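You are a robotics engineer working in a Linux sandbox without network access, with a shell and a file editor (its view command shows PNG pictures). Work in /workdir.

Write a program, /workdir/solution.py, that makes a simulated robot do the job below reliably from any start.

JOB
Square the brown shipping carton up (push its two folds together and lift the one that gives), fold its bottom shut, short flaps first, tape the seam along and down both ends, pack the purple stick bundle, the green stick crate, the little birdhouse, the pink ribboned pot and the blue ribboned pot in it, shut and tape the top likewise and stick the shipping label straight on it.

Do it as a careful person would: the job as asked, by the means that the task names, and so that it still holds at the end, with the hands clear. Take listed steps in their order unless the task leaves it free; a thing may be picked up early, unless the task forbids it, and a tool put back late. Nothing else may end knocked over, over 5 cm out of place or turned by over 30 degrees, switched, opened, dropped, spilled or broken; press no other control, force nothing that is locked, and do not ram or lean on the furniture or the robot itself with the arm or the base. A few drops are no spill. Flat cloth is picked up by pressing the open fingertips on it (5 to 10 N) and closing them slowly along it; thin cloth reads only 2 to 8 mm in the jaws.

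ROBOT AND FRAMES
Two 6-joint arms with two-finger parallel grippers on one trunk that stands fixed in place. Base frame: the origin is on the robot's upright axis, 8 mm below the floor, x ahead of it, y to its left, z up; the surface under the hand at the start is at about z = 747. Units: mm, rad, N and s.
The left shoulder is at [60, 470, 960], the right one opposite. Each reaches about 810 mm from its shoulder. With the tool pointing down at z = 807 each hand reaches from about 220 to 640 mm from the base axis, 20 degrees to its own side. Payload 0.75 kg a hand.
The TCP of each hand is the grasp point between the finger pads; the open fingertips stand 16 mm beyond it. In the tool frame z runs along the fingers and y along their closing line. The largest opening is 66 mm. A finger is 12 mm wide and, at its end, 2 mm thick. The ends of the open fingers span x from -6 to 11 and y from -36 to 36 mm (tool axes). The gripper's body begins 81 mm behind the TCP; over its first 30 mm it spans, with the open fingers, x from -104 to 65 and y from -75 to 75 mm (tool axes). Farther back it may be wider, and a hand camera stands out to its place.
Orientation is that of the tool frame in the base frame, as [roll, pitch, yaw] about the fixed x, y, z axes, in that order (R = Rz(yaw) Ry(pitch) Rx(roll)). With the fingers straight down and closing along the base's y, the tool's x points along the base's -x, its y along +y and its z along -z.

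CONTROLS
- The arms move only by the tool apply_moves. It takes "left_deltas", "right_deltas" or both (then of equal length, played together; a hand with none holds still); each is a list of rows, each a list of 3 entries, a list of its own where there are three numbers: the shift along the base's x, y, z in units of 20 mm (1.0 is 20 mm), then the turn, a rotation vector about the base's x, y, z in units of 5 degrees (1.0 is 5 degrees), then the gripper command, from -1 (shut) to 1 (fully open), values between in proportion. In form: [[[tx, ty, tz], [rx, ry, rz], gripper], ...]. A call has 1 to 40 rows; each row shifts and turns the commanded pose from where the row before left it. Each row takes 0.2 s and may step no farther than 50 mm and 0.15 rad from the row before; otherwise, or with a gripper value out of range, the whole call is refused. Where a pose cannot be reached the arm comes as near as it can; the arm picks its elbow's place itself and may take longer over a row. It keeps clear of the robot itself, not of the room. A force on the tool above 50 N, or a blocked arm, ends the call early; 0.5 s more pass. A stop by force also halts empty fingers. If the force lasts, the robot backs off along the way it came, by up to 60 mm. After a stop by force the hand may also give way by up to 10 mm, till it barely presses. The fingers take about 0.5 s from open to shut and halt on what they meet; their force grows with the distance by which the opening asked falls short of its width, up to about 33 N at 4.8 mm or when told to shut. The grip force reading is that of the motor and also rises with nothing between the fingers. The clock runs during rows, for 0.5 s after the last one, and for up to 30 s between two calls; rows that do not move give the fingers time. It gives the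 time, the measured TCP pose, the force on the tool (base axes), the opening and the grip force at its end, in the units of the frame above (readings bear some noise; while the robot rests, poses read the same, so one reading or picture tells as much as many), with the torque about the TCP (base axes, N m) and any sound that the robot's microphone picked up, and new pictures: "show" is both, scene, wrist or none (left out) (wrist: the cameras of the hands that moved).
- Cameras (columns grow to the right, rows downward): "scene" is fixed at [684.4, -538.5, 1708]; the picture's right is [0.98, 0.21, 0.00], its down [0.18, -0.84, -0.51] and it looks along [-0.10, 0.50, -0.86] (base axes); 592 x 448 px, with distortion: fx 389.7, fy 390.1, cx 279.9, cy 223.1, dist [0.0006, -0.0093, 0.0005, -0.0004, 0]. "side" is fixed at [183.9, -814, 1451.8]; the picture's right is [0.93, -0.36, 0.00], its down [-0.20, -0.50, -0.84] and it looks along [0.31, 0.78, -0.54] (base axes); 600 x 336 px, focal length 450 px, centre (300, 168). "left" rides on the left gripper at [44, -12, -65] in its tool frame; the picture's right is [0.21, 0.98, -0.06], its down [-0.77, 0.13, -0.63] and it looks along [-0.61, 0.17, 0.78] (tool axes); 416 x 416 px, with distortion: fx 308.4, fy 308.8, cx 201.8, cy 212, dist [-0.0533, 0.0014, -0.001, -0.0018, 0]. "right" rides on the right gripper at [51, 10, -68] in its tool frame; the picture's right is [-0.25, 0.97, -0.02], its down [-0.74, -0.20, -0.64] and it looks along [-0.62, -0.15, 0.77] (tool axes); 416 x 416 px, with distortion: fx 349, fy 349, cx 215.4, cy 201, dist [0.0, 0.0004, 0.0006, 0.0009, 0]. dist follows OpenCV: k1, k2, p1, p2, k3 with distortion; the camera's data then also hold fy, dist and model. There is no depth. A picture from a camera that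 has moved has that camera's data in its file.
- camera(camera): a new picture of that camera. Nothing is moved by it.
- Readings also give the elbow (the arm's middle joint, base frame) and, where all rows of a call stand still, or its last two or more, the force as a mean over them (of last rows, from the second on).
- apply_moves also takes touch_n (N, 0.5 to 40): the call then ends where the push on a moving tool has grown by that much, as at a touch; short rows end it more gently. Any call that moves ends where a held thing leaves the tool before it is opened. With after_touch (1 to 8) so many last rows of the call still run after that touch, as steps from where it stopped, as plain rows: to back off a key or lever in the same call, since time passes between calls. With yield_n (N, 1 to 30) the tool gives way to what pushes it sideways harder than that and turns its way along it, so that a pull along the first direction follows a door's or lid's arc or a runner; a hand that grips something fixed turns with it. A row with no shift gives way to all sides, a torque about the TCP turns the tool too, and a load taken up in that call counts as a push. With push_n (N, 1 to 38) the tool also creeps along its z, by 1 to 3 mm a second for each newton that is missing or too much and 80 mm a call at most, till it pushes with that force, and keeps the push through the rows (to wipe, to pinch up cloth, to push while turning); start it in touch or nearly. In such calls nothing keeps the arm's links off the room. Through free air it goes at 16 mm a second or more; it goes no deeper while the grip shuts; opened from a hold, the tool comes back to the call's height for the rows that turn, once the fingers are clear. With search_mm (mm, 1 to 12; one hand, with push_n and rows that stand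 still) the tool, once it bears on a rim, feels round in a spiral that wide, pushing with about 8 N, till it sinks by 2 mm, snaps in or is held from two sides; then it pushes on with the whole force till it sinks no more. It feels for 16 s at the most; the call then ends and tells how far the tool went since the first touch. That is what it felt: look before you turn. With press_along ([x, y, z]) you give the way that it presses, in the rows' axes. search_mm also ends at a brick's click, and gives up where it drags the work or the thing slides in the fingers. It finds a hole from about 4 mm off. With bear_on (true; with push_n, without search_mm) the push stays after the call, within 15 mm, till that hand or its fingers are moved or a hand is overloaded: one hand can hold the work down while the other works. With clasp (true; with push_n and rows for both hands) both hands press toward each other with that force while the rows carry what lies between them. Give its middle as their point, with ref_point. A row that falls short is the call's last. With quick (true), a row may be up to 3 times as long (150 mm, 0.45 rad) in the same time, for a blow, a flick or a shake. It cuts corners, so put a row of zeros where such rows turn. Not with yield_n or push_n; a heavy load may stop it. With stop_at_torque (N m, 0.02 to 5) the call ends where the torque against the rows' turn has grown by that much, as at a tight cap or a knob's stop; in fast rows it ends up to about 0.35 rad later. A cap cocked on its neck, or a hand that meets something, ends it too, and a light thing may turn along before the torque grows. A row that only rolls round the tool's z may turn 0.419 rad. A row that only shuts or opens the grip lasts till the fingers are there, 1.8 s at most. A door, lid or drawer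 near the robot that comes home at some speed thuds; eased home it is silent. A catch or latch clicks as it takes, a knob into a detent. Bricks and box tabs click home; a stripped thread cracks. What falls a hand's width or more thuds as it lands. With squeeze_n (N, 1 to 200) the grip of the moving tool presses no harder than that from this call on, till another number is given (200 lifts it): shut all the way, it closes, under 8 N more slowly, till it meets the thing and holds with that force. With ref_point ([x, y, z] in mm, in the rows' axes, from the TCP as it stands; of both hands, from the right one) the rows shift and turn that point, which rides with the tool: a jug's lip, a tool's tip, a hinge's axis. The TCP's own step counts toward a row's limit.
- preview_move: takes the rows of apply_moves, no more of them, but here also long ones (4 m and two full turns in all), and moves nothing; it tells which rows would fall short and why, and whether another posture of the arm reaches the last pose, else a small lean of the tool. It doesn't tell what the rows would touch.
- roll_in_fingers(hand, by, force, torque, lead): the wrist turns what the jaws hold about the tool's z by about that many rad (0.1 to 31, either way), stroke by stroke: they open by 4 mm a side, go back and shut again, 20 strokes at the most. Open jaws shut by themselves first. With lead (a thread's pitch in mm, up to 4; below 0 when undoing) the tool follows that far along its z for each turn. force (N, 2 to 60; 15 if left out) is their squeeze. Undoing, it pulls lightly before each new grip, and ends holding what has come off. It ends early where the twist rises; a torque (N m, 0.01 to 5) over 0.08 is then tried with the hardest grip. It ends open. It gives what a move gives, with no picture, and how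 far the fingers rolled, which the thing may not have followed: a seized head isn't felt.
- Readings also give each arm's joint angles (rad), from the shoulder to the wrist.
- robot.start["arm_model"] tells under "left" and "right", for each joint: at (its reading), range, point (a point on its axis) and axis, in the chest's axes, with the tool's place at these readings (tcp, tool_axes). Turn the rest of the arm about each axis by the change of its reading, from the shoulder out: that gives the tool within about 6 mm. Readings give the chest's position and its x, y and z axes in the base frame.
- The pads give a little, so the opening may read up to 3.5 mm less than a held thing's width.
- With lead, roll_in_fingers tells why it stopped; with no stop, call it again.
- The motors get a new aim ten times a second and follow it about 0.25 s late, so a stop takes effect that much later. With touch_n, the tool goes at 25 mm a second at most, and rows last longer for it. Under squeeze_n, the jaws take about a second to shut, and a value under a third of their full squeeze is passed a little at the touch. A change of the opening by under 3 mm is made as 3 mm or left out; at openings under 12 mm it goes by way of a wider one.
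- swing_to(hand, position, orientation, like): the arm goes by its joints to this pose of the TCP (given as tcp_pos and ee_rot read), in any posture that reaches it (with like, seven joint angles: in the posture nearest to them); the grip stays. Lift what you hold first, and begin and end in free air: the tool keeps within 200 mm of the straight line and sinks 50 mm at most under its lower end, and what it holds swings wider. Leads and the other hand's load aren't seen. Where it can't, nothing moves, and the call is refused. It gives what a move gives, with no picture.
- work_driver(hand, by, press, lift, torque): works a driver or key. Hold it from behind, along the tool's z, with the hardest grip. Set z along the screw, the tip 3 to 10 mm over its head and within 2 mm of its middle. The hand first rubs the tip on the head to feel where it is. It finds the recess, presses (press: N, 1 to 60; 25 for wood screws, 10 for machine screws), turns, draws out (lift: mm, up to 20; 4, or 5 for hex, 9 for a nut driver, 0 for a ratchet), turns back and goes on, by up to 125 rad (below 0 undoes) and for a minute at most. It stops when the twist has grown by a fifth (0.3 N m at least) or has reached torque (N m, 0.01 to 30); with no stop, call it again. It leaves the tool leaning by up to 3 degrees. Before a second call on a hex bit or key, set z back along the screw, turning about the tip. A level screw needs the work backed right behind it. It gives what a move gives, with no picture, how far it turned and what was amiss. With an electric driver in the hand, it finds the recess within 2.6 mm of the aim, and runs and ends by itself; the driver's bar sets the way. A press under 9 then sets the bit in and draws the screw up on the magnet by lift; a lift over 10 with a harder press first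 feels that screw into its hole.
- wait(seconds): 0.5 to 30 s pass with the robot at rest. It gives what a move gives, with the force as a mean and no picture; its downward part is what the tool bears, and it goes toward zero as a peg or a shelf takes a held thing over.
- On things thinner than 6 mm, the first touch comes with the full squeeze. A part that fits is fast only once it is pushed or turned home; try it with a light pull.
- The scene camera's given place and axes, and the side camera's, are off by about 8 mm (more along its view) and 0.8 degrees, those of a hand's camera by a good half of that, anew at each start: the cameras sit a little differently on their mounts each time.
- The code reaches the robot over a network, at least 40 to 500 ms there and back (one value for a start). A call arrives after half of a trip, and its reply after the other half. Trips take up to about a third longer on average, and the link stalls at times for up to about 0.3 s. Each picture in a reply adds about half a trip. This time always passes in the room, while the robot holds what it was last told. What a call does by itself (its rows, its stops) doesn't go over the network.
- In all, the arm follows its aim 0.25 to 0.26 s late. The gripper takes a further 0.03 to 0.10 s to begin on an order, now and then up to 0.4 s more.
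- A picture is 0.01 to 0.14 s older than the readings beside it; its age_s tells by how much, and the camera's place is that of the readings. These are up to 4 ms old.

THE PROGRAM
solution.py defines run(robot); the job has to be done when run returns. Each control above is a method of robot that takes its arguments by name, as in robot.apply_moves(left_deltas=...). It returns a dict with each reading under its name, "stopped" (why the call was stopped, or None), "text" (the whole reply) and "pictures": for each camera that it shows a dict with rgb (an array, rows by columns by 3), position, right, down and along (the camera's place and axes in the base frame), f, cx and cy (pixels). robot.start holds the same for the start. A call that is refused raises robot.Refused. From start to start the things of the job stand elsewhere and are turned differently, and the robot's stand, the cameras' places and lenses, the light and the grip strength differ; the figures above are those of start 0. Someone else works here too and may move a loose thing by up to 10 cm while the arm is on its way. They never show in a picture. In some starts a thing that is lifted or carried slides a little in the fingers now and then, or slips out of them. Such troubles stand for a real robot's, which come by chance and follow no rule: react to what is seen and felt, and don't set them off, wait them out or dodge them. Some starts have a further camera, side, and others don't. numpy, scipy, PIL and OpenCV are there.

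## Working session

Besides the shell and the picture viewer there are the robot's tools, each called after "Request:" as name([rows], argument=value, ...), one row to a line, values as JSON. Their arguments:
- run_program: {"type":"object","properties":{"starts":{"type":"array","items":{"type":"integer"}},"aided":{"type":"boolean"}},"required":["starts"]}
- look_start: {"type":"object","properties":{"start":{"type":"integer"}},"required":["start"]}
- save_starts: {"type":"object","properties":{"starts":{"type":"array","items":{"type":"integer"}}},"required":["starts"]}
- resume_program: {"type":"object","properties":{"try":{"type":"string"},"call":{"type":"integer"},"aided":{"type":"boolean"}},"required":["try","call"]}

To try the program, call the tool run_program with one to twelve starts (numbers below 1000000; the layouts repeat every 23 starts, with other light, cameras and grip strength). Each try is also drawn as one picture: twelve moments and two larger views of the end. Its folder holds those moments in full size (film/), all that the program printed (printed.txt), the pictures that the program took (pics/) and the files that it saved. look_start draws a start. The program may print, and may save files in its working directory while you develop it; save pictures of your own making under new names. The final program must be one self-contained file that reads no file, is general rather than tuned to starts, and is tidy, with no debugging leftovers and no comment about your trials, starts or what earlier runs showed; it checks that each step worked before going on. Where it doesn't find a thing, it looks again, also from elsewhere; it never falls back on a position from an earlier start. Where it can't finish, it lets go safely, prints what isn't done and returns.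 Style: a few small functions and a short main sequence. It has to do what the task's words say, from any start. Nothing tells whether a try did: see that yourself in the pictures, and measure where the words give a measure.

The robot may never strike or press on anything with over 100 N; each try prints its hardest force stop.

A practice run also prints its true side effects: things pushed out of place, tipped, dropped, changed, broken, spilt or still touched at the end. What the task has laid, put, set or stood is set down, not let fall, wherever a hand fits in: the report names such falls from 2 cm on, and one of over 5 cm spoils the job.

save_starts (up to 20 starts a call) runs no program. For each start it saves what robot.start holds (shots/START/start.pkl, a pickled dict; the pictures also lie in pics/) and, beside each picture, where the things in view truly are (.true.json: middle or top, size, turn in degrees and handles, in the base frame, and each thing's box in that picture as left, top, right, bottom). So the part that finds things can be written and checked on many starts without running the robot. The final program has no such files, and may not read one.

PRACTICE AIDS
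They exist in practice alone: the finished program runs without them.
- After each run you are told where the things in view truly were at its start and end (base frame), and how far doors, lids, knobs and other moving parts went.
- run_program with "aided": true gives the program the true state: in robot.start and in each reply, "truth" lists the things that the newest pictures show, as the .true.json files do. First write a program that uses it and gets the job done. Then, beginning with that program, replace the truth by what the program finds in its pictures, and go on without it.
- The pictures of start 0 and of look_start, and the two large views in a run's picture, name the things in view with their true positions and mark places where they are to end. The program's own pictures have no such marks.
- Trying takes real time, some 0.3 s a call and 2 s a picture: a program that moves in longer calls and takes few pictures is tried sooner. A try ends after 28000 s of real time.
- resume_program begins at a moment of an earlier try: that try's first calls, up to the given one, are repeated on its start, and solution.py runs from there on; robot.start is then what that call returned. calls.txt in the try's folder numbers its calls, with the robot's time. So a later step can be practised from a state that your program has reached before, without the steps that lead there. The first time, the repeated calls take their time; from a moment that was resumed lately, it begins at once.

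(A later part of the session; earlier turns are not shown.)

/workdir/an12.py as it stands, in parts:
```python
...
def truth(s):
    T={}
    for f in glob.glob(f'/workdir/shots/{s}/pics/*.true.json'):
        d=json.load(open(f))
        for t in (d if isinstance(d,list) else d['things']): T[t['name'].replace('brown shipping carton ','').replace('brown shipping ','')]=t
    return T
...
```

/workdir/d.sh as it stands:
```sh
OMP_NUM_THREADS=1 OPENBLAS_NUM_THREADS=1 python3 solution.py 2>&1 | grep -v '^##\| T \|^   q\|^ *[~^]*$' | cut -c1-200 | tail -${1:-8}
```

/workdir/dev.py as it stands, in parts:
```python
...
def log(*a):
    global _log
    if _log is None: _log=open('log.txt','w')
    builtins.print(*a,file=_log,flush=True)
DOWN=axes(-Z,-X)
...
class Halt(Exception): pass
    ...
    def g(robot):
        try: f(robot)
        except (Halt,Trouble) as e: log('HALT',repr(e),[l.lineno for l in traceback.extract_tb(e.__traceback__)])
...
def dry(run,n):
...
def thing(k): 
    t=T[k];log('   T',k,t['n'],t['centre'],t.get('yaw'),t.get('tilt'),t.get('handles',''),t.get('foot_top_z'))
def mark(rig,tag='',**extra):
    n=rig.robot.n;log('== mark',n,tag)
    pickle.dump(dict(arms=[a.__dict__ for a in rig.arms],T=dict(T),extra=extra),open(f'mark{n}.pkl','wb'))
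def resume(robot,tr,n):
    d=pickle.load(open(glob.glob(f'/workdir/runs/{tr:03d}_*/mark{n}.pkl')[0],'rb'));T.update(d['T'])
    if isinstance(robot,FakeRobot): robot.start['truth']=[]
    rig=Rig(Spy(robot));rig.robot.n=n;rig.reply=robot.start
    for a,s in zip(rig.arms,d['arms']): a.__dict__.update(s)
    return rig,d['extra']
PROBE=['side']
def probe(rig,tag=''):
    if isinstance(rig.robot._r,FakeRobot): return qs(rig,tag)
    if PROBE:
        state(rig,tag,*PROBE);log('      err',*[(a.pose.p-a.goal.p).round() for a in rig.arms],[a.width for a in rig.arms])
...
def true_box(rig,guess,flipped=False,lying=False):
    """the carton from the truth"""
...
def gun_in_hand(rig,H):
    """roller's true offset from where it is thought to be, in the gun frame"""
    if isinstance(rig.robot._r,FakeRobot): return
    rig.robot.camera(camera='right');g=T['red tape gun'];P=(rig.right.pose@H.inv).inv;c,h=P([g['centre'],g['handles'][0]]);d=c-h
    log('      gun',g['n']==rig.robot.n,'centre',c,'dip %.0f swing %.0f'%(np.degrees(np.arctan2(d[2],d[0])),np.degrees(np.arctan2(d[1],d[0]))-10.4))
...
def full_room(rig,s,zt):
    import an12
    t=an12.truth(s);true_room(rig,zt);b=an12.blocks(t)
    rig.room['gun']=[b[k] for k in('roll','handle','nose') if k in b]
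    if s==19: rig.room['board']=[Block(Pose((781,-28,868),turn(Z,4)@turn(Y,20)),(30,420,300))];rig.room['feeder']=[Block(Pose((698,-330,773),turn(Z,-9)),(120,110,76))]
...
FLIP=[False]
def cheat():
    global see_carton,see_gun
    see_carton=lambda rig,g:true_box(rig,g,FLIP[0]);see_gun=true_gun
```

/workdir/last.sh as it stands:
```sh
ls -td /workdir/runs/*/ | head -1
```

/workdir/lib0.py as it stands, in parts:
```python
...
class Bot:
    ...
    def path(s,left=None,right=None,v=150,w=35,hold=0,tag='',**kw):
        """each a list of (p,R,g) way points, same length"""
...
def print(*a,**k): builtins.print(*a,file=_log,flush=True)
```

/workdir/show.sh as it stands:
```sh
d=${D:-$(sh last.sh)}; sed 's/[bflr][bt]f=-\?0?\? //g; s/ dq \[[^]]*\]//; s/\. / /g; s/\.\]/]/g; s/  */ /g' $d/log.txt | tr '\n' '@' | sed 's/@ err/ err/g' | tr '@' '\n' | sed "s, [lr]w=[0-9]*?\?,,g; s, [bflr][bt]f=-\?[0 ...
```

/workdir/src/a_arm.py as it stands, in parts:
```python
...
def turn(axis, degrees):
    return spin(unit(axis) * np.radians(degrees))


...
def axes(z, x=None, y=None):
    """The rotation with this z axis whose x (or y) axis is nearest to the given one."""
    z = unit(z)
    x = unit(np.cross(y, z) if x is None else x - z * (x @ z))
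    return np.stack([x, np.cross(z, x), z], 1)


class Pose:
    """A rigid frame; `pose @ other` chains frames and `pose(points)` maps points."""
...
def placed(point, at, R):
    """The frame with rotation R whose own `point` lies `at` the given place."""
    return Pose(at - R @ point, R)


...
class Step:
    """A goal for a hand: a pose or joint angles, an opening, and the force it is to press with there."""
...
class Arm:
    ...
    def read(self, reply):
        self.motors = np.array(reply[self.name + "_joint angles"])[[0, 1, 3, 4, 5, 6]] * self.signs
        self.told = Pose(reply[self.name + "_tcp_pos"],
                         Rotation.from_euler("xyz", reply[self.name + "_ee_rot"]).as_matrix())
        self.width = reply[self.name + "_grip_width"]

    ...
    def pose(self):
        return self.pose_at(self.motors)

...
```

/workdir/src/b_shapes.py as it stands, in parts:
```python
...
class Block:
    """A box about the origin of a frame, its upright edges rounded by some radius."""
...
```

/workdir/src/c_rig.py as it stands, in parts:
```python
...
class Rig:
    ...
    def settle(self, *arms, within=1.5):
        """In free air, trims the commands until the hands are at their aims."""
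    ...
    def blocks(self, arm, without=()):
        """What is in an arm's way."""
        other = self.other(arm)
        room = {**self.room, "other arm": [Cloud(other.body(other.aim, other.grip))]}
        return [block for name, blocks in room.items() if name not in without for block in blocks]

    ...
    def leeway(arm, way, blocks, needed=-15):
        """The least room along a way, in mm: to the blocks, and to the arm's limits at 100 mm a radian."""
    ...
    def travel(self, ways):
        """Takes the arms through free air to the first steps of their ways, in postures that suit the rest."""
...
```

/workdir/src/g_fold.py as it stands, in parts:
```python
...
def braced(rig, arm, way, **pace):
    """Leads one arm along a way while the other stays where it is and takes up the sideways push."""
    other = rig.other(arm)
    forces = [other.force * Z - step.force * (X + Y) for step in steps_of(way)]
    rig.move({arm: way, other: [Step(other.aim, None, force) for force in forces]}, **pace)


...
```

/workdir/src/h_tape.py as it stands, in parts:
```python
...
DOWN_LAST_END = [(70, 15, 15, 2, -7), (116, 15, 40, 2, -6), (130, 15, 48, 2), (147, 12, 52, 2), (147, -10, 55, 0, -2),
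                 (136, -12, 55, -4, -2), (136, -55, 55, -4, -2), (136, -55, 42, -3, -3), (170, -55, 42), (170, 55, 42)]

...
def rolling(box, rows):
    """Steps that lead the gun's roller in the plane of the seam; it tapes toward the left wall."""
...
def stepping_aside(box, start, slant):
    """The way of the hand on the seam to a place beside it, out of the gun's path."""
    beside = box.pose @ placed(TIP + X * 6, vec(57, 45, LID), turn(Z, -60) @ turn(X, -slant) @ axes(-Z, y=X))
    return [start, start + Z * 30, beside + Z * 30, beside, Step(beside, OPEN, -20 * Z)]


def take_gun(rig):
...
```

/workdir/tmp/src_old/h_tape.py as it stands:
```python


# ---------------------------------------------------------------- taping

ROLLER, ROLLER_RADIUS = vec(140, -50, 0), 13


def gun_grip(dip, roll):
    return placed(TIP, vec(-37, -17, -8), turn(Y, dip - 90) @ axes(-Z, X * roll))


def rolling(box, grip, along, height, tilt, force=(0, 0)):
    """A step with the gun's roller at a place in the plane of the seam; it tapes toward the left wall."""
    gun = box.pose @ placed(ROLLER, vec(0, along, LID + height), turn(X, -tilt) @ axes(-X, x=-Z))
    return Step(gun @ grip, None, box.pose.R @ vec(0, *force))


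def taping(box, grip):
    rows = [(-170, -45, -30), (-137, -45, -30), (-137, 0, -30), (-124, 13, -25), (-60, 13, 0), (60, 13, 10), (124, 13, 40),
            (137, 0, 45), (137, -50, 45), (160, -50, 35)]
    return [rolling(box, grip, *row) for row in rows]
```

View /workdir/tmp/m.png

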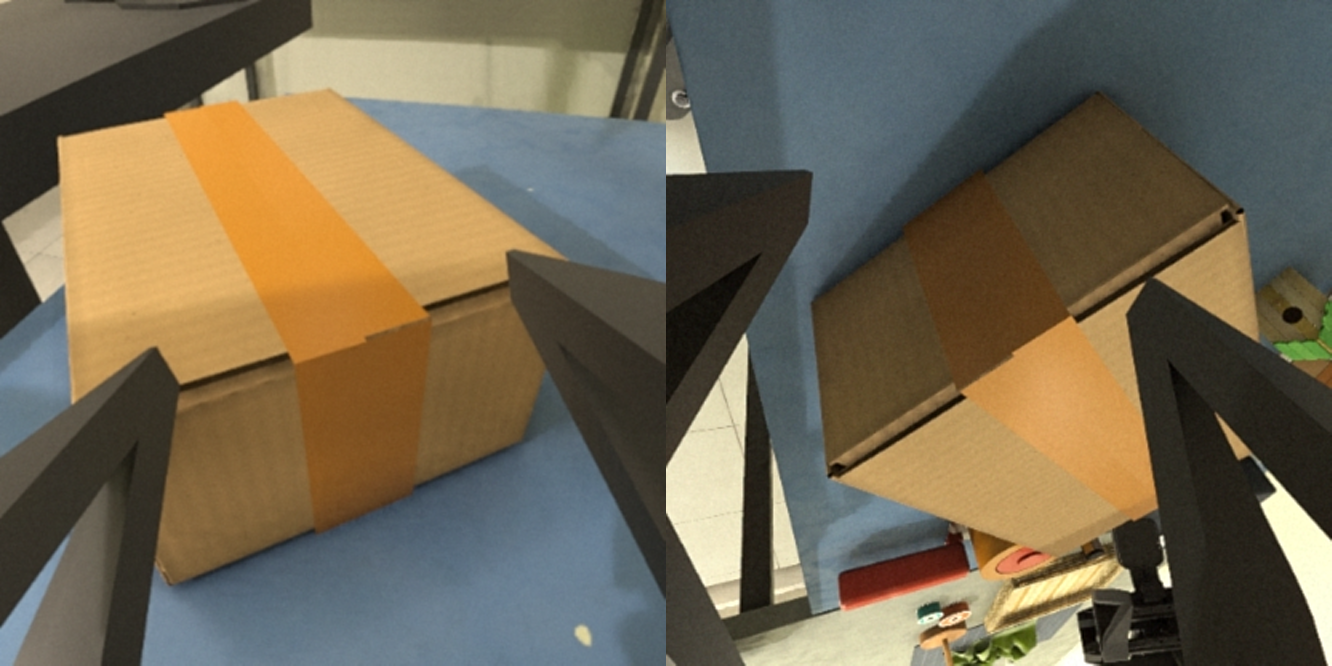

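```bash
cd /workdir && cat > solution.py <<'E'
import sys; sys.path.insert(0,'/workdir')
from dev import *
PROBE[:]=[];cheat();FLIP[0]=True
@halting
def run(robot):
    rig,e=resume(robot,69,494);L,R=rig.arms;zt=735;full_room(rig,19,zt);box=true_box(rig,e['box'],True)
    w=stepping_aside(box,L.goal,50)[2:];rig.travel({L:w});rig.go(L,w,speed=60)
    take_gun(rig);rig.travel({R:rolling(box,[(60,40,15)]+DOWN_LAST_END)});mark(rig,box=box)
    def roll(tag,*groups):
        log('--',tag)
        for rows in groups:
            rows=rows if isinstance(rows,list) else [rows]
            braced(rig,R,rolling(box,rows),speed=35);log('  ',rows[-1],(box.pose.inv(R.pose(R.contact))-Z*LID)[1:])
    start=[(40,40,15),(40,15,15,0,-7),(70,15,15,2,-7)]
    roll('lift',start,*[(70,h,15) for h in(25,35,45,55,65,75,90)])
    roll('hover',start,*[(v,24,15) for v in(70,80,90,100,110,120,130,150)],(150,80,15))
    roll('same',start+DOWN_LAST_END[1:3],DOWN_LAST_END[3:5],*[(136,h,55,-4,-2) for h in(-12,-22,-32,-42,-52)],*[(v,-52,55) for v in(150,160,170,180,190)],(190,60,42))
    roll('round',start+DOWN_LAST_END[1:2],(124,14,48,0,-5),(132,9,55,-3,-4),(136,0,58,-6,-1),(136,-15,60,-6,-1),(136,-45,60,-6,-1),(190,-45,55),(190,60,42))
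if __name__=='__main__': dry(run,19)
E
sh d.sh 1
```

```text
   (190, 60, 42) [190.  60.]
```

Request:
resume_program(try="069_start19", call=494, aided=true)

```text
start 19: the program ran to its end; ended at 749 s after 51 calls; force stops 1, the hardest at 50 N; side effects: pc carton front top is still touched; pc gun is still touched; picture: runs/070_start19/film.png
truly, at the start (base frame, mm): brown shipping carton middle [426.0, 81.0, 737.0], turned -95.0 degrees; purple stick bundle middle [285.0, 307.0, 747.0], turned -72.0 degrees; brown shipping carton inside top [381.0, 85.0, 824.0], turned -95.0 degrees; green stick crate middle [371.0, 316.0, 751.0], turned -141.0 degrees; little birdhouse middle [620.0, -34.0, 766.0], turned -118.0 degrees; pink ribboned pot middle [599.0, 199.0, 766.0], turned 133.0 degrees; blue ribboned pot middle [535.0, 296.0, 766.0], turned -168.0 degrees; shipping label middle [673.0, -326.0, 811.0], turned -99.0 degrees; brown shipping carton back wall middle [411.0, -88.0, 747.0], turned to 178.0 degrees (shut 90.0, open 0.0); brown shipping carton back bottom flap middle [318.0, -80.0, 747.0], turned to 0.0 degrees (shut 90.0, open 0.0); brown shipping carton back top flap middle [505.0, -96.0, 747.0], turned to 0.0 degrees (shut 90.0, open 0.0); red tape gun middle [426.0, -342.0, 764.0], turned 0.0 degrees; brown shipping carton front bottom flap middle [332.0, 89.0, 737.0], turned to 0.0 degrees (shut 90.0, open 0.0); brown shipping carton front top flap middle [519.0, 74.0, 737.0], turned to 0.0 degrees (shut 90.0, open 0.0); brown shipping carton left wall middle [428.0, 116.0, 744.0], turned to 2.0 degrees (shut 90.0, open 0.0); brown shipping carton left bottom flap middle [339.0, 124.0, 744.0], turned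 to 0.0 degrees (shut 90.0, open 0.0)
truly, at the end (base frame, mm): brown shipping carton middle [472.0, 13.0, 788.0], turned -47.0 degrees; little birdhouse middle [620.0, -34.0, 766.0], turned -118.0 degrees; shipping label middle [673.0, -326.0, 811.0], turned -99.0 degrees; brown shipping carton front top flap middle [440.0, -16.0, 838.0], turned to 90.3 degrees (shut 90.0, open 0.0); red tape gun middle [226.0, 147.0, 886.0], turned -51.0 degrees; brown shipping carton left top flap middle [356.0, 11.0, 835.0], turned to 90.0 degrees (shut 90.0, open 0.0); brown shipping carton left wall middle [327.0, 43.0, 788.0], turned to 89.1 degrees (shut 90.0, open 0.0); brown shipping carton back top flap middle [378.0, -77.0, 838.0], turned to 90.1 degrees (shut 90.0, open 0.0); brown shipping carton right top flap middle [462.0, -105.0, 835.0], turned to 90.0 degrees (shut 90.0, open 0.0); brown shipping carton back wall middle [346.0, -106.0, 788.0], turned to 90.9 degrees (shut 90.0, open 0.0); carton leaflet middle [781.0, -28.0, 868.0], turned -86.0 degrees
truly, parts that move: brown shipping carton back wall turns from 90 (shut) to 0 (open) degrees: 178 at the start, 90.9 to 178 on the way, 90.9 at the end; brown shipping carton back bottom flap turns from 90 (shut) to 0 (open) degrees: 0 at the start, 0 to 90.1 on the way, 90 at the end; brown shipping carton back top flap turns from 90 (shut) to 0 (open) degrees: 0 at the start, -40.2 to 90.3 on the way, 90.1 at the end; brown shipping carton front bottom flap turns from 90 (shut) to 0 (open) degrees: 0 at the start, 0 to 90.1 on the way, 90 at the end; brown shipping carton front top flap turns from 90 (shut) to 0 (open) degrees: 0 at the start, -41.8 to 90.3 on the way, 90.3 at the end; brown shipping carton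 left wall turns from 90 (shut) to 0 (open) degrees: 2 at the start, 2 to 89.1 on the way, 89.1 at the end; brown shipping carton left bottom flap turns from 90 (shut) to 0 (open) degrees: 0 at the start, 0 to 89.8 on the way, 89.7 at the end; brown shipping carton left top flap turns from 90 (shut) to 0 (open) degrees: -37.4 at the start, -37.4 to 96.6 on the way, 90 at the end
```

```bash
cd /workdir && sh show.sh | sed 's/ .bf=[0-9]*?\?//g'
```

```text
 box moved [0.1 0 0 ] res 1.0 yaw 42 [408.4 -46.2 787 ] shear -1 [90.3 90 90.2 90 ]
== mark 513 
-- lift
 ~ 514 heard: rip
 (70, 15, 15, 2, -7) [73.8 15.9]
 (70, 25, 15) [73.7 22.6]
 (70, 35, 15) [74.8 33.1]
 (70, 45, 15) [73.8 43.9]
 (70, 55, 15) [73.8 52.9]
 (70, 65, 15) [73.4 62.2]
 (70, 75, 15) [74.7 72 ]
 (70, 90, 15) [74.9 86.7]
-- hover
 ~ 522 heard: rip
 (70, 15, 15, 2, -7) [74.2 16.1]
 (70, 24, 15) [72.2 18.4]
 (80, 24, 15) [79.6 23.1]
 (90, 24, 15) [90.6 22.3]
 (100, 24, 15) [101.3 21.7]
 (110, 24, 15) [109.7 21.1]
 (120, 24, 15) [120.8 21.7]
 (130, 24, 15) [130.2 22 ]
 (150, 24, 15) [151.3 20.3]
 ~ 531 heard: snap
 (150, 80, 15) [151.9 74.9]
-- same
 ~ 532 heard: rip, rip, rip
 (130, 15, 48, 2) [138.2 8.4]
 (147, -10, 55, 0, -2) [150.1 -18 ]
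 (136, -12, 55, -4, -2) [136.1 -25.1]
 ~ 536 heard: rip
 (136, -22, 55, -4, -2) [135 -33.7]
 (136, -32, 55, -4, -2) [134.6 -43.1]
 (136, -42, 55, -4, -2) [134.2 -51.9]
 (136, -52, 55, -4, -2) [133.7 -60.7]
 (150, -52, 55) [150.7 -56.5]
 (160, -52, 55) [162.2 -57.1]
 (170, -52, 55) [171.5 -57.4]
 (180, -52, 55) [180.8 -57.8]
 (190, -52, 55) [192.7 -56.3]
!! STOP call 545 stopped in row 6 (right hand): the force on the tool passed its limit at 50 N (the readings are from after the
HALT Halt() [16, 17, 13, 80, 43, 25, 31]
```

View /workdir/tmp/m.png

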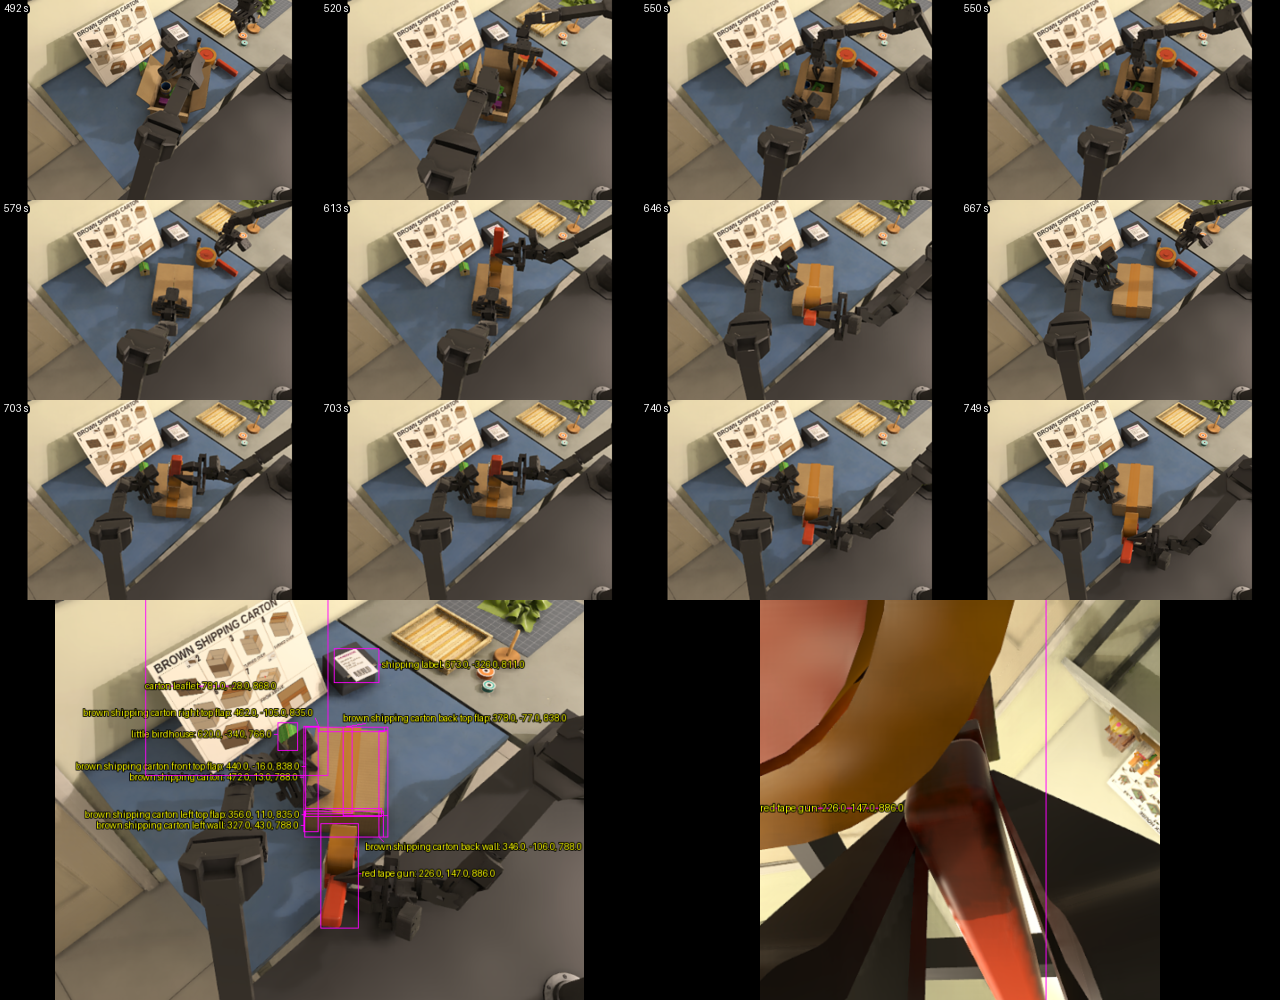

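```bash
cd /workdir && cat > solution.py <<'E'
import sys; sys.path.insert(0,'/workdir')
from dev import *
PROBE[:]=[];cheat();FLIP[0]=True
@halting
def run(robot):
    rig,e=resume(robot,70,513);L,R=rig.arms;zt=735;full_room(rig,19,zt);box=e['box']
    def roll(tag,*groups):
        log('--',tag)
        for rows in groups:
            rows=rows if isinstance(rows,list) else [rows]
            braced(rig,R,rolling(box,rows),speed=35);G=box.pose.inv@R.pose@GUN_GRIP.inv;log('  ',rows[-1],(G(ROLLER)-Z*LID)[1:],round(np.degrees(np.arctan2(-G.R[1,0],-G.R[2,0]))))
        gun_in_hand(rig,GUN_GRIP)
    roll('tilt',[(-60,40,0),(-60,15,0,0,-5),(-20,15,-15,1,-5)],*[(-50-1.5*t,15,t,1,-5) for t in(-25,-30,-35,-40,-45,-50,-55,-60)],(40,60,0))
    start=[(40,40,15),(40,15,15,0,-7),(70,15,15,2,-7)]
    roll('round',start+DOWN_LAST_END[1:2],(124,14,48,0,-5),(132,9,55,-3,-4),(136,0,58,-5,-1),(136,-15,60,-5,0),(136,-42,60,-5,0),*[(136,-42,t,-5,0) for t in(52,46,40,34)],(155,-40,34),(155,60,34))
if __name__=='__main__': dry(run,19)
E
sh d.sh 1
```

```text
   (155, 60, 34) [155.  60.] 34
```

Request:
resume_program(try="070_start19", call=513, aided=true)

```text
start 19: the program ran to its end; ended at 746 s after 24 calls; force stops 0; side effects: pc carton front top is still touched; pc gun is still touched; picture: runs/071_start19/film.png
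truly, at the start (base frame, mm): brown shipping carton middle [426.0, 81.0, 737.0], turned -95.0 degrees; purple stick bundle middle [285.0, 307.0, 747.0], turned -72.0 degrees; brown shipping carton inside top [381.0, 85.0, 824.0], turned -95.0 degrees; green stick crate middle [371.0, 316.0, 751.0], turned -141.0 degrees; little birdhouse middle [620.0, -34.0, 766.0], turned -118.0 degrees; pink ribboned pot middle [599.0, 199.0, 766.0], turned 133.0 degrees; blue ribboned pot middle [535.0, 296.0, 766.0], turned -168.0 degrees; shipping label middle [673.0, -326.0, 811.0], turned -99.0 degrees; brown shipping carton back wall middle [411.0, -88.0, 747.0], turned to 178.0 degrees (shut 90.0, open 0.0); brown shipping carton back bottom flap middle [318.0, -80.0, 747.0], turned to 0.0 degrees (shut 90.0, open 0.0); brown shipping carton back top flap middle [505.0, -96.0, 747.0], turned to 0.0 degrees (shut 90.0, open 0.0); red tape gun middle [426.0, -342.0, 764.0], turned 0.0 degrees; brown shipping carton front bottom flap middle [332.0, 89.0, 737.0], turned to 0.0 degrees (shut 90.0, open 0.0); brown shipping carton front top flap middle [519.0, 74.0, 737.0], turned to 0.0 degrees (shut 90.0, open 0.0); brown shipping carton left wall middle [428.0, 116.0, 744.0], turned to 2.0 degrees (shut 90.0, open 0.0); brown shipping carton left bottom flap middle [339.0, 124.0, 744.0], turned to 0.0 degrees (shut 90.0, open 0.0)
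truly, at the end (base frame, mm): brown shipping carton middle [469.0, 18.0, 788.0], turned -48.0 degrees; little birdhouse middle [620.0, -34.0, 766.0], turned -118.0 degrees; shipping label middle [673.0, -326.0, 811.0], turned -99.0 degrees; brown shipping carton front top flap middle [437.0, -11.0, 838.0], turned to 90.3 degrees (shut 90.0, open 0.0); brown shipping carton left top flap middle [353.0, 17.0, 835.0], turned to 90.0 degrees (shut 90.0, open 0.0); red tape gun middle [279.0, 91.0, 1033.0], turned -52.0 degrees; brown shipping carton back top flap middle [374.0, -72.0, 838.0], turned to 90.2 degrees (shut 90.0, open 0.0); brown shipping carton left wall middle [323.0, 49.0, 788.0], turned to 89.1 degrees (shut 90.0, open 0.0); brown shipping carton right top flap middle [458.0, -100.0, 835.0], turned to 90.0 degrees (shut 90.0, open 0.0); brown shipping carton back wall middle [342.0, -101.0, 788.0], turned to 90.9 degrees (shut 90.0, open 0.0); brown shipping carton right wall middle [488.0, -131.0, 788.0], turned to 89.1 degrees (shut 90.0, open 0.0); carton leaflet middle [781.0, -28.0, 868.0], turned -86.0 degrees
truly, parts that move: brown shipping carton back wall turns from 90 (shut) to 0 (open) degrees: 178 at the start, 90.9 to 178 on the way, 90.9 at the end; brown shipping carton back bottom flap turns from 90 (shut) to 0 (open) degrees: 0 at the start, 0 to 0 on the way, 0 at the end; brown shipping carton back top flap turns from 90 (shut) to 0 (open) degrees: 0 at the start, 0 to 90.3 on the way, 90.2 at the end; brown shipping carton front bottom flap turns from 90 (shut) to 0 (open) degrees: 0 at the start, 0 to 0 on the way, 0 at the end; brown shipping carton front top flap turns from 90 (shut) to 0 (open) degrees: 0 at the start, 0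 to 90.3 on the way, 90.3 at the end; brown shipping carton left wall turns from 90 (shut) to 0 (open) degrees: 2 at the start, 2 to 89.1 on the way, 89.1 at the end; brown shipping carton left bottom flap turns from 90 (shut) to 0 (open) degrees: 0 at the start, 0 to 0 on the way, 0 at the end; brown shipping carton left top flap turns from 90 (shut) to 0 (open) degrees: 90 at the start, 90 to 90 on the way, 90 at the end
```

```bash
cd /workdir && sh show.sh | sed 's/ .bf=[0-9]*?\?//g'
```

```text
-- tilt
 ~ 514 heard: rip
 (-20, 15, -15, 1, -5) [-18.4 16.2] -16
 (-12.5, 15, -25, 1, -5) [-10.3 14.9] -26
 ~ 516 heard: rip
 (-5.0, 15, -30, 1, -5) [-3.8 13.6] -31
 (2.5, 15, -35, 1, -5) [ 4.1 13.4] -36
 (10.0, 15, -40, 1, -5) [ 9.4 13.3] -40
 (17.5, 15, -45, 1, -5) [10.6 20.3] -43
 (25.0, 15, -50, 1, -5) [11 28.7] -47
 (32.5, 15, -55, 1, -5) [14.7 41.2] -53
 (40.0, 15, -60, 1, -5) [21.6 53.1] -60
 ~ 523 heard: rip
 (40, 60, 0) [40.4 54.3] 0
 gun True centre [ 1.6 -0.1 3.8] dip 2 swing 0
-- round
 ~ 525 heard: rip, rip, rip, rip
 (116, 15, 40, 2, -6) [118.1 13.3] 40
 (124, 14, 48, 0, -5) [121.5 12.5] 48
 (132, 9, 55, -3, -4) [122.7 12.6] 56
 (136, 0, 58, -5, -1) [118.9 11.5] 61
 (136, -15, 60, -5, 0) [119.2 7.8] 64
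 ~ 530 heard: rip
 (136, -42, 60, -5, 0) [118 -14.7] 66
 (136, -42, 52, -5, 0) [114.3 -14 ] 58
 ~ 532 heard: rip
 (136, -42, 46, -5, 0) [113.5 -12.1] 52
 (136, -42, 40, -5, 0) [112.1 -9.2] 46
 (136, -42, 34, -5, 0) [110.6 -6.7] 40
 ~ 535 heard: rip
 (155, -40, 34) [141.3 -14.7] 39
 (155, 60, 34) [156.8 54.4] 34
 gun True centre [ 7.1 -0.1 3.6] dip 2 swing -1
```

```bash
cd /workdir && cat > solution.py <<'E'
import sys; sys.path.insert(0,'/workdir')
from dev import *
PROBE[:]=[];cheat();FLIP[0]=True
@halting
def run(robot):
    rig,e=resume(robot,70,513);L,R=rig.arms;zt=735;full_room(rig,19,zt);box=e['box']
    def roll(tag,*groups,speed=35):
        out=[]
        for rows in groups:
            rows=rows if isinstance(rows,list) else [rows]
            braced(rig,R,rolling(box,rows),speed=speed);G=box.pose.inv@R.pose@GUN_GRIP.inv;t=rig.reply['text'];out.append('%.0f,%.0f'%tuple((G(ROLLER)-Z*LID)[1:])+'r'*len(re.findall(r'\brip\b',t))+'SNAP'*t.count('snap'))
        log('--',tag,*out)
    def lay(t): roll('lay',[(-90,60,0),(-90,25,0),(-90,15,0,0,-5),(-30,15,t,1,-5)])
    lay(-30);roll('A',*[(v,26,-35) for v in range(-30,90,12)],(90,130,0))
    lay(15);roll('B',*[(-30,h,15) for h in range(30,170,15)])
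    lay(15);roll('C',(-30,55,15),(-30,100,15),(-30,160,15),speed=130)
    lay(-30);roll('D',*[(-30,h,-48) for h in range(30,170,15)])
    for f in(4,6,4):
        roll('end%d'%f,[(40,60,15),(40,25,15),(40,15,15,0,-7)],DOWN_LAST_END[:3],DOWN_LAST_END[3:5],(136,-12,55,-f,-2),(136,-50,55,-f,-2),(136,-50,42,-3,-3),(165,-50,42),(165,0,35),(165,50,25),(150,100,15))
if __name__=='__main__': dry(run,19)
E
sh d.sh 1
```

```text
-- end4 40,15 130,15 147,-10 136,-12 136,-50 136,-50 165,-50 165,0 165,50 150,100
```

Request:
resume_program(try="070_start19", call=513, aided=true)

```text
start 19: the program ran to its end; ended at 871 s after 72 calls; force stops 0; side effects: pc carton front top is still touched; pc gun is still touched; picture: runs/072_start19/film.png
truly, at the start (base frame, mm): brown shipping carton middle [426.0, 81.0, 737.0], turned -95.0 degrees; purple stick bundle middle [285.0, 307.0, 747.0], turned -72.0 degrees; brown shipping carton inside top [381.0, 85.0, 824.0], turned -95.0 degrees; green stick crate middle [371.0, 316.0, 751.0], turned -141.0 degrees; little birdhouse middle [620.0, -34.0, 766.0], turned -118.0 degrees; pink ribboned pot middle [599.0, 199.0, 766.0], turned 133.0 degrees; blue ribboned pot middle [535.0, 296.0, 766.0], turned -168.0 degrees; shipping label middle [673.0, -326.0, 811.0], turned -99.0 degrees; brown shipping carton back wall middle [411.0, -88.0, 747.0], turned to 178.0 degrees (shut 90.0, open 0.0); brown shipping carton back bottom flap middle [318.0, -80.0, 747.0], turned to 0.0 degrees (shut 90.0, open 0.0); brown shipping carton back top flap middle [505.0, -96.0, 747.0], turned to 0.0 degrees (shut 90.0, open 0.0); red tape gun middle [426.0, -342.0, 764.0], turned 0.0 degrees; brown shipping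 carton front bottom flap middle [332.0, 89.0, 737.0], turned to 0.0 degrees (shut 90.0, open 0.0); brown shipping carton front top flap middle [519.0, 74.0, 737.0], turned to 0.0 degrees (shut 90.0, open 0.0); brown shipping carton left wall middle [428.0, 116.0, 744.0], turned to 2.0 degrees (shut 90.0, open 0.0); brown shipping carton left bottom flap middle [339.0, 124.0, 744.0], turned to 0.0 degrees (shut 90.0, open 0.0)
truly, at the end (base frame, mm): brown shipping carton middle [474.0, 12.0, 788.0], turned -47.0 degrees; little birdhouse middle [620.0, -34.0, 766.0], turned -118.0 degrees; shipping label middle [673.0, -326.0, 811.0], turned -99.0 degrees; brown shipping carton front top flap middle [442.0, -18.0, 838.0], turned to 90.3 degrees (shut 90.0, open 0.0); brown shipping carton left top flap middle [358.0, 10.0, 835.0], turned to 90.0 degrees (shut 90.0, open 0.0); red tape gun middle [315.0, 54.0, 1080.0], turned -59.0 degrees; brown shipping carton left wall middle [328.0, 41.0, 788.0], turned to 89.1 degrees (shut 90.0, open 0.0); brown shipping carton back top flap middle [380.0, -79.0, 838.0], turned to 90.0 degrees (shut 90.0, open 0.0); brown shipping carton back wall middle [348.0, -108.0, 788.0], turned to 90.9 degrees (shut 90.0, open 0.0); carton leaflet middle [781.0, -28.0, 868.0], turned -86.0 degrees
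truly, parts that move: brown shipping carton back wall turns from 90 (shut) to 0 (open) degrees: 178 at the start, 90.9 to 178 on the way, 90.9 at the end; brown shipping carton back bottom flap turns from 90 (shut) to 0 (open) degrees: 0 at the start, 0 to 0 on the way, 0 at the end; brown shipping carton back top flap turns from 90 (shut) to 0 (open) degrees: 0 at the start, 0 to 90.2 on the way, 90 at the end; brown shipping carton front bottom flap turns from 90 (shut) to 0 (open) degrees: 0 at the start, 0 to 0 on the way, 0 at the end; brown shipping carton front top flap turns from 90 (shut) to 0 (open) degrees: 0 at the start, 0 to 90.3 on the way, 90.3 at the end; brown shipping carton left wall turns from 90 (shut) to 0 (open) degrees: 2 at the start, 2 to 89.1 on the way, 89.1 at the end; brown shipping carton left bottom flap turns from 90 (shut) to 0 (open) degrees: 0 at the start, 0 to 0 on the way, 0 at the end; brown shipping carton left top flap turns from 90 (shut) to 0 (open) degrees: 90 at the start, 90 to 90 on the way, 90 at the end
```

```bash
cd /workdir && sh show.sh | grep -v '^ ~'
```

```text
-- lay -29,14r
-- A -32,21 -18,17 -7,19 5,20 17,20 29,20 40,19 52,19 64,19 77,20SNAP 90,124
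-- lay -28,16r
-- B -27,26 -28,41 -28,56 -28,70 -28,85 -27,101 -27,115SNAP -27,130 -27,144 -26,160
-- lay -27,16r
-- C -27,52 -28,96 -27,156SNAP
-- lay -28,14rr
-- D -31,27 -32,41 -32,55 -33,71 -33,86 -33,102SNAP -31,117 -32,130 -32,146 -33,162
-- end4 43,16r 140,11rr 151,-16 135,-23 134,-57r 134,-60SNAP 167,-52 165,-3 166,45 150,96
-- end6 40,16r 138,11rr 150,-16 132,-20r 130,-55rrSNAP 130,-59 167,-52 166,-5 166,45SNAP 151,96
-- end4 39,17r 139,10rr 149,-17 134,-23 132,-57r 133,-60 166,-53 165,-6 166,44SNAP 151,95
```

```bash
cd /workdir && python3 - <<'E'
import re
s=open('src/h_tape.py').read()
s=s.replace("(136, -12, 55, -4, -2), (136, -55, 55, -4, -2), (136, -55, 42, -3, -3), (170, -55, 42), (170, 55, 42)]","(136, -10, 55, -4, -1), (136, -48, 55, -4, -1), (150, -44, 50), (155, 30, 30), (160, 85, 20)]").replace("(147, -10, 55, 0, -2)","(147, -8, 55, 0, -1)")
open('src/h_tape.py','w').write(s)
import pickle,cv2,numpy as np,glob
fs=sorted(glob.glob('runs/06[23]_start19/c*_right.pkl')+glob.glob('runs/062_start19/c*_left.pkl'));print(fs)
ims=[pickle.load(open(f,'rb'))['pic']['rgb'][...,::-1] for f in fs];ims+=[ims[0]*0]*(-len(ims)%4)
cv2.imwrite('tmp/m.png',np.vstack([np.hstack(ims[i:i+4]) for i in range(0,len(ims),4)]))
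import an12
for s in range(23):
    T=an12.truth(s);g=lambda k:(T[k]['centre'],T[k]['yaw']) if k in T else None
    print(s,'label',g('shipping label'),'feeder',g('label feeder'),T.get('label feeder',{}).get('size') if s<2 else '','gun',g('red tape gun'))
E
```

```text
['runs/062_start19/c322_left.pkl', 'runs/062_start19/c328_left.pkl', 'runs/062_start19/c330_left.pkl', 'runs/063_start19/c341_right.pkl', 'runs/063_start19/c349_right.pkl']
0 label ([655.0, -393.0, 823.0], -79.0) feeder None None gun None
1 label ([643.0, -416.0, 825.0], -94.0) feeder None None gun None
2 label ([713.0, -205.0, 808.0], -102.0) feeder None  gun None
3 label ([665.0, -301.0, 825.0], -83.0) feeder None  gun None
4 label ([634.0, -390.0, 807.0], -94.0) feeder None  gun None
5 label ([690.0, -314.0, 806.0], -88.0) feeder None  gun None
6 label ([651.0, -456.0, 809.0], -107.0) feeder None  gun None
7 label ([727.0, -279.0, 808.0], -89.0) feeder None  gun None
8 label ([684.0, -391.0, 814.0], -89.0) feeder None  gun None
9 label ([717.0, -431.0, 814.0], -98.0) feeder None  gun None
10 label ([692.0, -323.0, 820.0], -94.0) feeder None  gun None
11 label ([673.0, -260.0, 811.0], -89.0) feeder None  gun ([432.0, -258.0, 765.0], 48.0)
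12 label ([658.0, -422.0, 810.0], -87.0) feeder None  gun None
13 label ([711.0, -287.0, 824.0], -47.0) feeder None  gun None
14 label ([611.0, -391.0, 806.0], -98.0) feeder None  gun None
15 label ([676.0, -223.0, 812.0], -83.0) feeder None  gun None
16 label ([721.0, -366.0, 812.0], -83.0) feeder None  gun None
17 label ([658.0, -364.0, 810.0], -120.0) feeder None  gun None
18 label ([586.0, -337.0, 810.0], -110.0) feeder None  gun None
19 label ([673.0, -326.0, 811.0], -99.0) feeder None  gun ([426.0, -342.0, 764.0], 0.0)
20 label ([663.0, -253.0, 823.0], -84.0) feeder None  gun None
21 label ([648.0, -456.0, 815.0], -94.0) feeder None  gun ([427.0, -418.0, 769.0], 53.0)
22 label ([662.0, -297.0, 815.0], -119.0) feeder None  gun None
```

View /workdir/tmp/m.png

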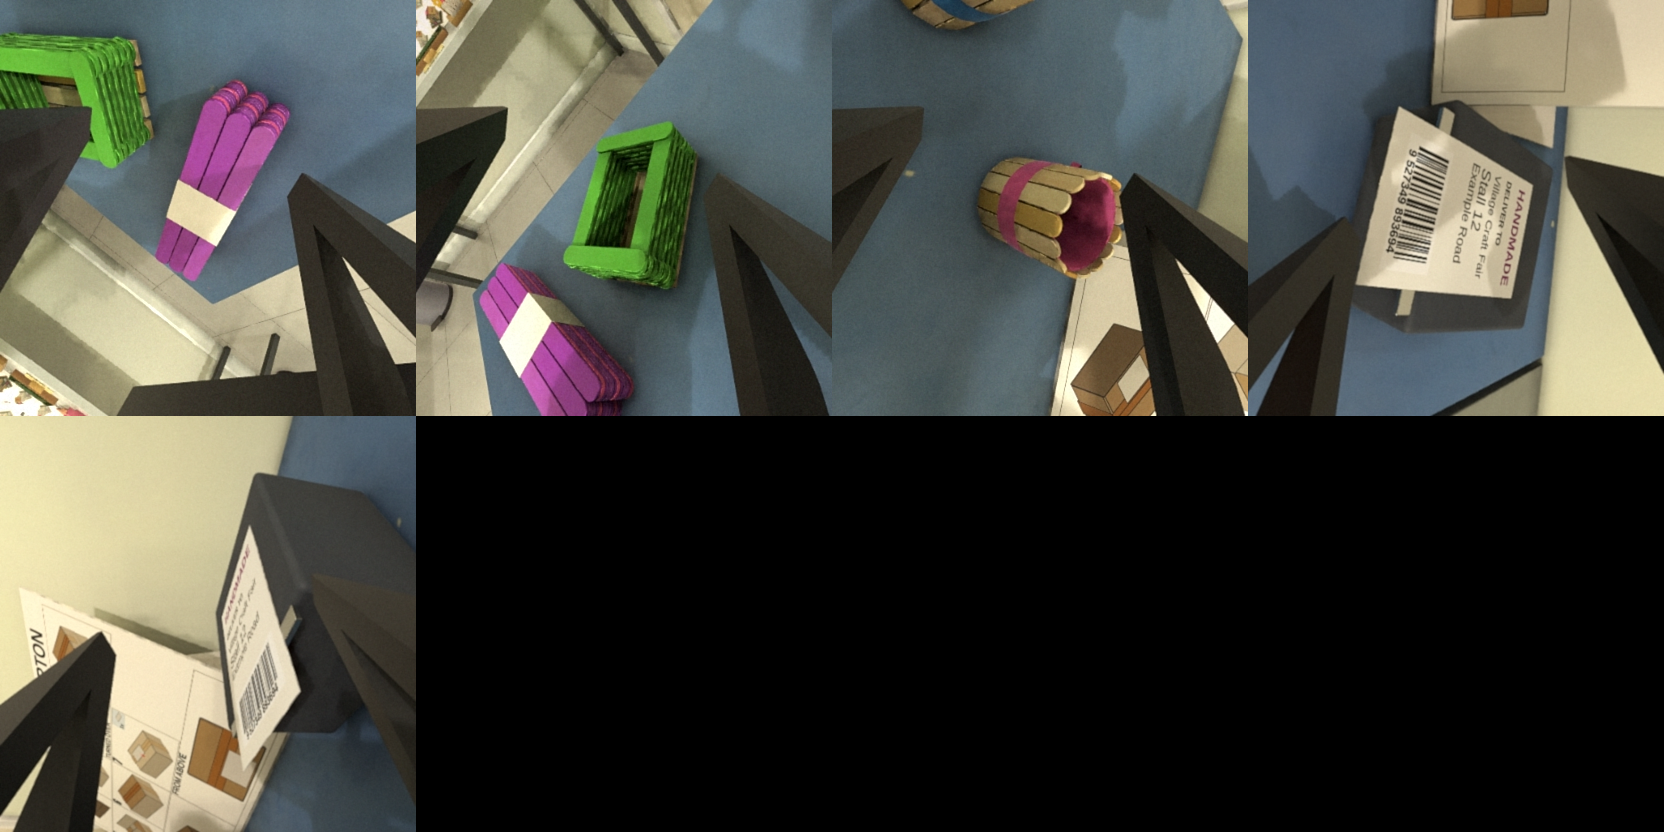

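```bash
cd /workdir && cat > src/j_label.py <<'E'


# ---------------------------------------------------------------- the label

LABEL = vec(114, 76, 0)


def label_grip(heading, pitch):
    """A hand that pinches the label's free end, about its middle; x leads to the other end."""
    R = turn(Z, heading) @ turn(Y, pitch) @ axes(X, x=Y)
    return placed(TIP, vec(-43, -np.clip(heading / 2, -24, 24), 0), R)
E
cat > solution.py <<'E'
import sys; sys.path.insert(0,'/workdir')
from dev import *
PROBE[:]=['side','right'];cheat();FLIP[0]=True
def lab(rig,tag):
    probe(rig,tag);thing('shipping label');log(T['shipping label']['size'])
@halting
def run(robot):
    rig,e=resume(robot,69,494);L,R=rig.arms;zt=735;full_room(rig,19,zt);box=true_box(rig,e['box'],True)
    rig.room['feeder']=[Block(Pose((708,-331,773),turn(Z,-9)),(110,110,76))]
    P=Pose((673,-326,811),turn(Z,-9));Q=box.pose@Pose((-46,0,LID),turn(Z,90))
    for h in(-30,0,30,60,90):
        log(h,*[[round(max(-99,rig.leeway(R,[Step(F@label_grip(h,p)@Pose(-Z*40,turn(Z,r)),20),F@label_grip(h,p)@Pose(R=turn(Z,r))],rig.blocks(R,('other arm',))))) for p in(10,20,30,40) for r in(0,180)] for F in(P,Q+Z*12,Q@Pose(Z*12,turn(Z,180)))])
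    rig.travel({L:[Pose((330,250,1050),DOWN)]})
    g=P@label_grip(30,25);w=[Step(g+-P.R@X*40,24),g];log(rig.leeway(R,w,rig.blocks(R)));rig.travel({R:w});mark(rig,box=box);rig.go(R,g,speed=50);rig.settle(R);lab(rig,'at');rig.go(R,0,0,0,0);lab(rig,'shut')
    for d in((-5,0,8),(-20,0,20),(-45,0,40),(-70,0,120)): rig.go(R,g+P.R@vec(*d),speed=40);lab(rig,d)
    mark(rig,box=box)
if __name__=='__main__': dry(run,19)
E
sh d.sh 20
```

```text
-30 [-22, -22, 13, 13, 18, 18, 16, 16] [-10, -10, 0, 0, 1, 1, 2, 2] [-99, -99, -99, -99, -99, -99, -99, -99]
0 [-28, -28, -12, -12, 2, 2, 18, 18] [-12, -12, 0, 0, 1, 1, 2, 2] [-99, -99, -99, -99, -99, -15, -4, 2]
30 [-15, -12, -13, -16, 2, 2, 16, 16] [-99, -99, -99, -99, -99, -99, -99, -99] [-13, -14, -1, -2, 1, 1, 2, 2]
60 [-5, -5, 7, 7, 17, 17, 17, 17] [-99, -99, -99, -99, -99, -99, -99, -99] [-23, -22, -8, -8, 1, 1, 2, 2]
90 [3, 3, 9, 9, 10, 10, 10, 10] [-99, -99, -99, -99, -99, -99, -99, -99] [-3, -3, 0, 0, 1, 1, 2, 2]
-8.885420425937468
== mark 498 
[76.0, 114.0, 0.0]
[76.0, 114.0, 0.0]
[76.0, 114.0, 0.0]
[76.0, 114.0, 0.0]
[76.0, 114.0, 0.0]
[76.0, 114.0, 0.0]
== mark 504 
```

```bash
cd /workdir && sed -i 's/g=P@label_grip(30,25)/g=P@label_grip(0,35)/; /^    for h in(-30/,+1d' solution.py && sh d.sh 9 | head -2
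```

```text
12.38135896008805
== mark 498 
```

Request:
resume_program(try="069_start19", call=494, aided=true)

```text
start 19: the program ran to its end; ended at 700 s after 26 calls; force stops 0; side effects: pc label is still touched; picture: runs/073_start19/film.png
truly, at the start (base frame, mm): brown shipping carton middle [426.0, 81.0, 737.0], turned -95.0 degrees; purple stick bundle middle [285.0, 307.0, 747.0], turned -72.0 degrees; brown shipping carton inside top [381.0, 85.0, 824.0], turned -95.0 degrees; green stick crate middle [371.0, 316.0, 751.0], turned -141.0 degrees; little birdhouse middle [620.0, -34.0, 766.0], turned -118.0 degrees; pink ribboned pot middle [599.0, 199.0, 766.0], turned 133.0 degrees; blue ribboned pot middle [535.0, 296.0, 766.0], turned -168.0 degrees; shipping label middle [673.0, -326.0, 811.0], turned -99.0 degrees; brown shipping carton back wall middle [411.0, -88.0, 747.0], turned to 178.0 degrees (shut 90.0, open 0.0); brown shipping carton back bottom flap middle [318.0, -80.0, 747.0], turned to 0.0 degrees (shut 90.0, open 0.0); brown shipping carton back top flap middle [505.0, -96.0, 747.0], turned to 0.0 degrees (shut 90.0, open 0.0); red tape gun middle [426.0, -342.0, 764.0], turned 0.0 degrees; brown shipping carton front bottom flap middle [332.0, 89.0, 737.0], turned to 0.0 degrees (shut 90.0, open 0.0); brown shipping carton front top flap middle [519.0, 74.0, 737.0], turned to 0.0 degrees (shut 90.0, open 0.0); brown shipping carton left wall middle [428.0, 116.0, 744.0], turned to 2.0 degrees (shut 90.0, open 0.0); brown shipping carton left bottom flap middle [339.0, 124.0, 744.0], turned to 0.0 degrees (shut 90.0, open 0.0)
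truly, at the end (base frame, mm): brown shipping carton middle [472.0, 13.0, 788.0], turned -48.0 degrees; little birdhouse middle [620.0, -34.0, 766.0], turned -118.0 degrees; shipping label middle [587.0, -315.0, 898.0], turned -99.0 degrees; red tape gun middle [426.0, -350.0, 764.0], turned 1.0 degrees; label feeder middle [698.0, -330.0, 773.0], turned -99.0 degrees; brown shipping carton right wall middle [490.0, -136.0, 788.0], turned to 89.1 degrees (shut 90.0, open 0.0); brown shipping carton right top flap middle [461.0, -105.0, 835.0], turned to 90.0 degrees (shut 90.0, open 0.0); brown shipping carton back top flap middle [377.0, -77.0, 838.0], turned to 90.2 degrees (shut 90.0, open 0.0); brown shipping carton back wall middle [345.0, -106.0, 788.0], turned to 90.9 degrees (shut 90.0, open 0.0); brown shipping carton left top flap middle [356.0, 12.0, 835.0], turned to 90.0 degrees (shut 90.0, open 0.0); brown shipping carton front top flap middle [440.0, -16.0, 838.0], turned to 90.3 degrees (shut 90.0, open 0.0); brown shipping carton left wall middle [326.0, 44.0, 788.0], turned to 89.1 degrees (shut 90.0, open 0.0); carton leaflet middle [781.0, -28.0, 868.0], turned -86.0 degrees; teal satin reel middle [398.0, -612.0, 743.0], turned -121.0 degrees; orange satin reel middle [442.0, -655.0, 743.0], turned -88.0 degrees; stick tray middle [633.0, -674.0, 747.0], turned -88.0 degrees
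truly, parts that move: brown shipping carton back wall turns from 90 (shut) to 0 (open) degrees: 178 at the start, 90.9 to 178 on the way, 90.9 at the end; brown shipping carton back bottom flap turns from 90 (shut) to 0 (open) degrees: 0 at the start, 0 to 0 on the way, 0 at the end; brown shipping carton back top flap turns from 90 (shut) to 0 (open) degrees: 0 at the start, 0 to 90.2 on the way, 90.2 at the end; brown shipping carton front bottom flap turns from 90 (shut) to 0 (open) degrees: 0 at the start, 0 to 0 on the way, 0 at the end; brown shipping carton front top flap turns from 90 (shut) to 0 (open) degrees: 0 at the start, 0 to 90.3 on the way, 90.3 at the end; brown shipping carton left wall turns from 90 (shut) to 0 (open) degrees: 2 at the start, 2 to 89.1 on the way, 89.1 at the end; brown shipping carton left bottom flap turns from 90 (shut) to 0 (open) degrees: 0 at the start, 0 to 0 on the way, 0 at the end; brown shipping carton left top flap turns from 90 (shut) to 0 (open) degrees: 90 at the start, 90 to 90 on the way, 90 at the end
```

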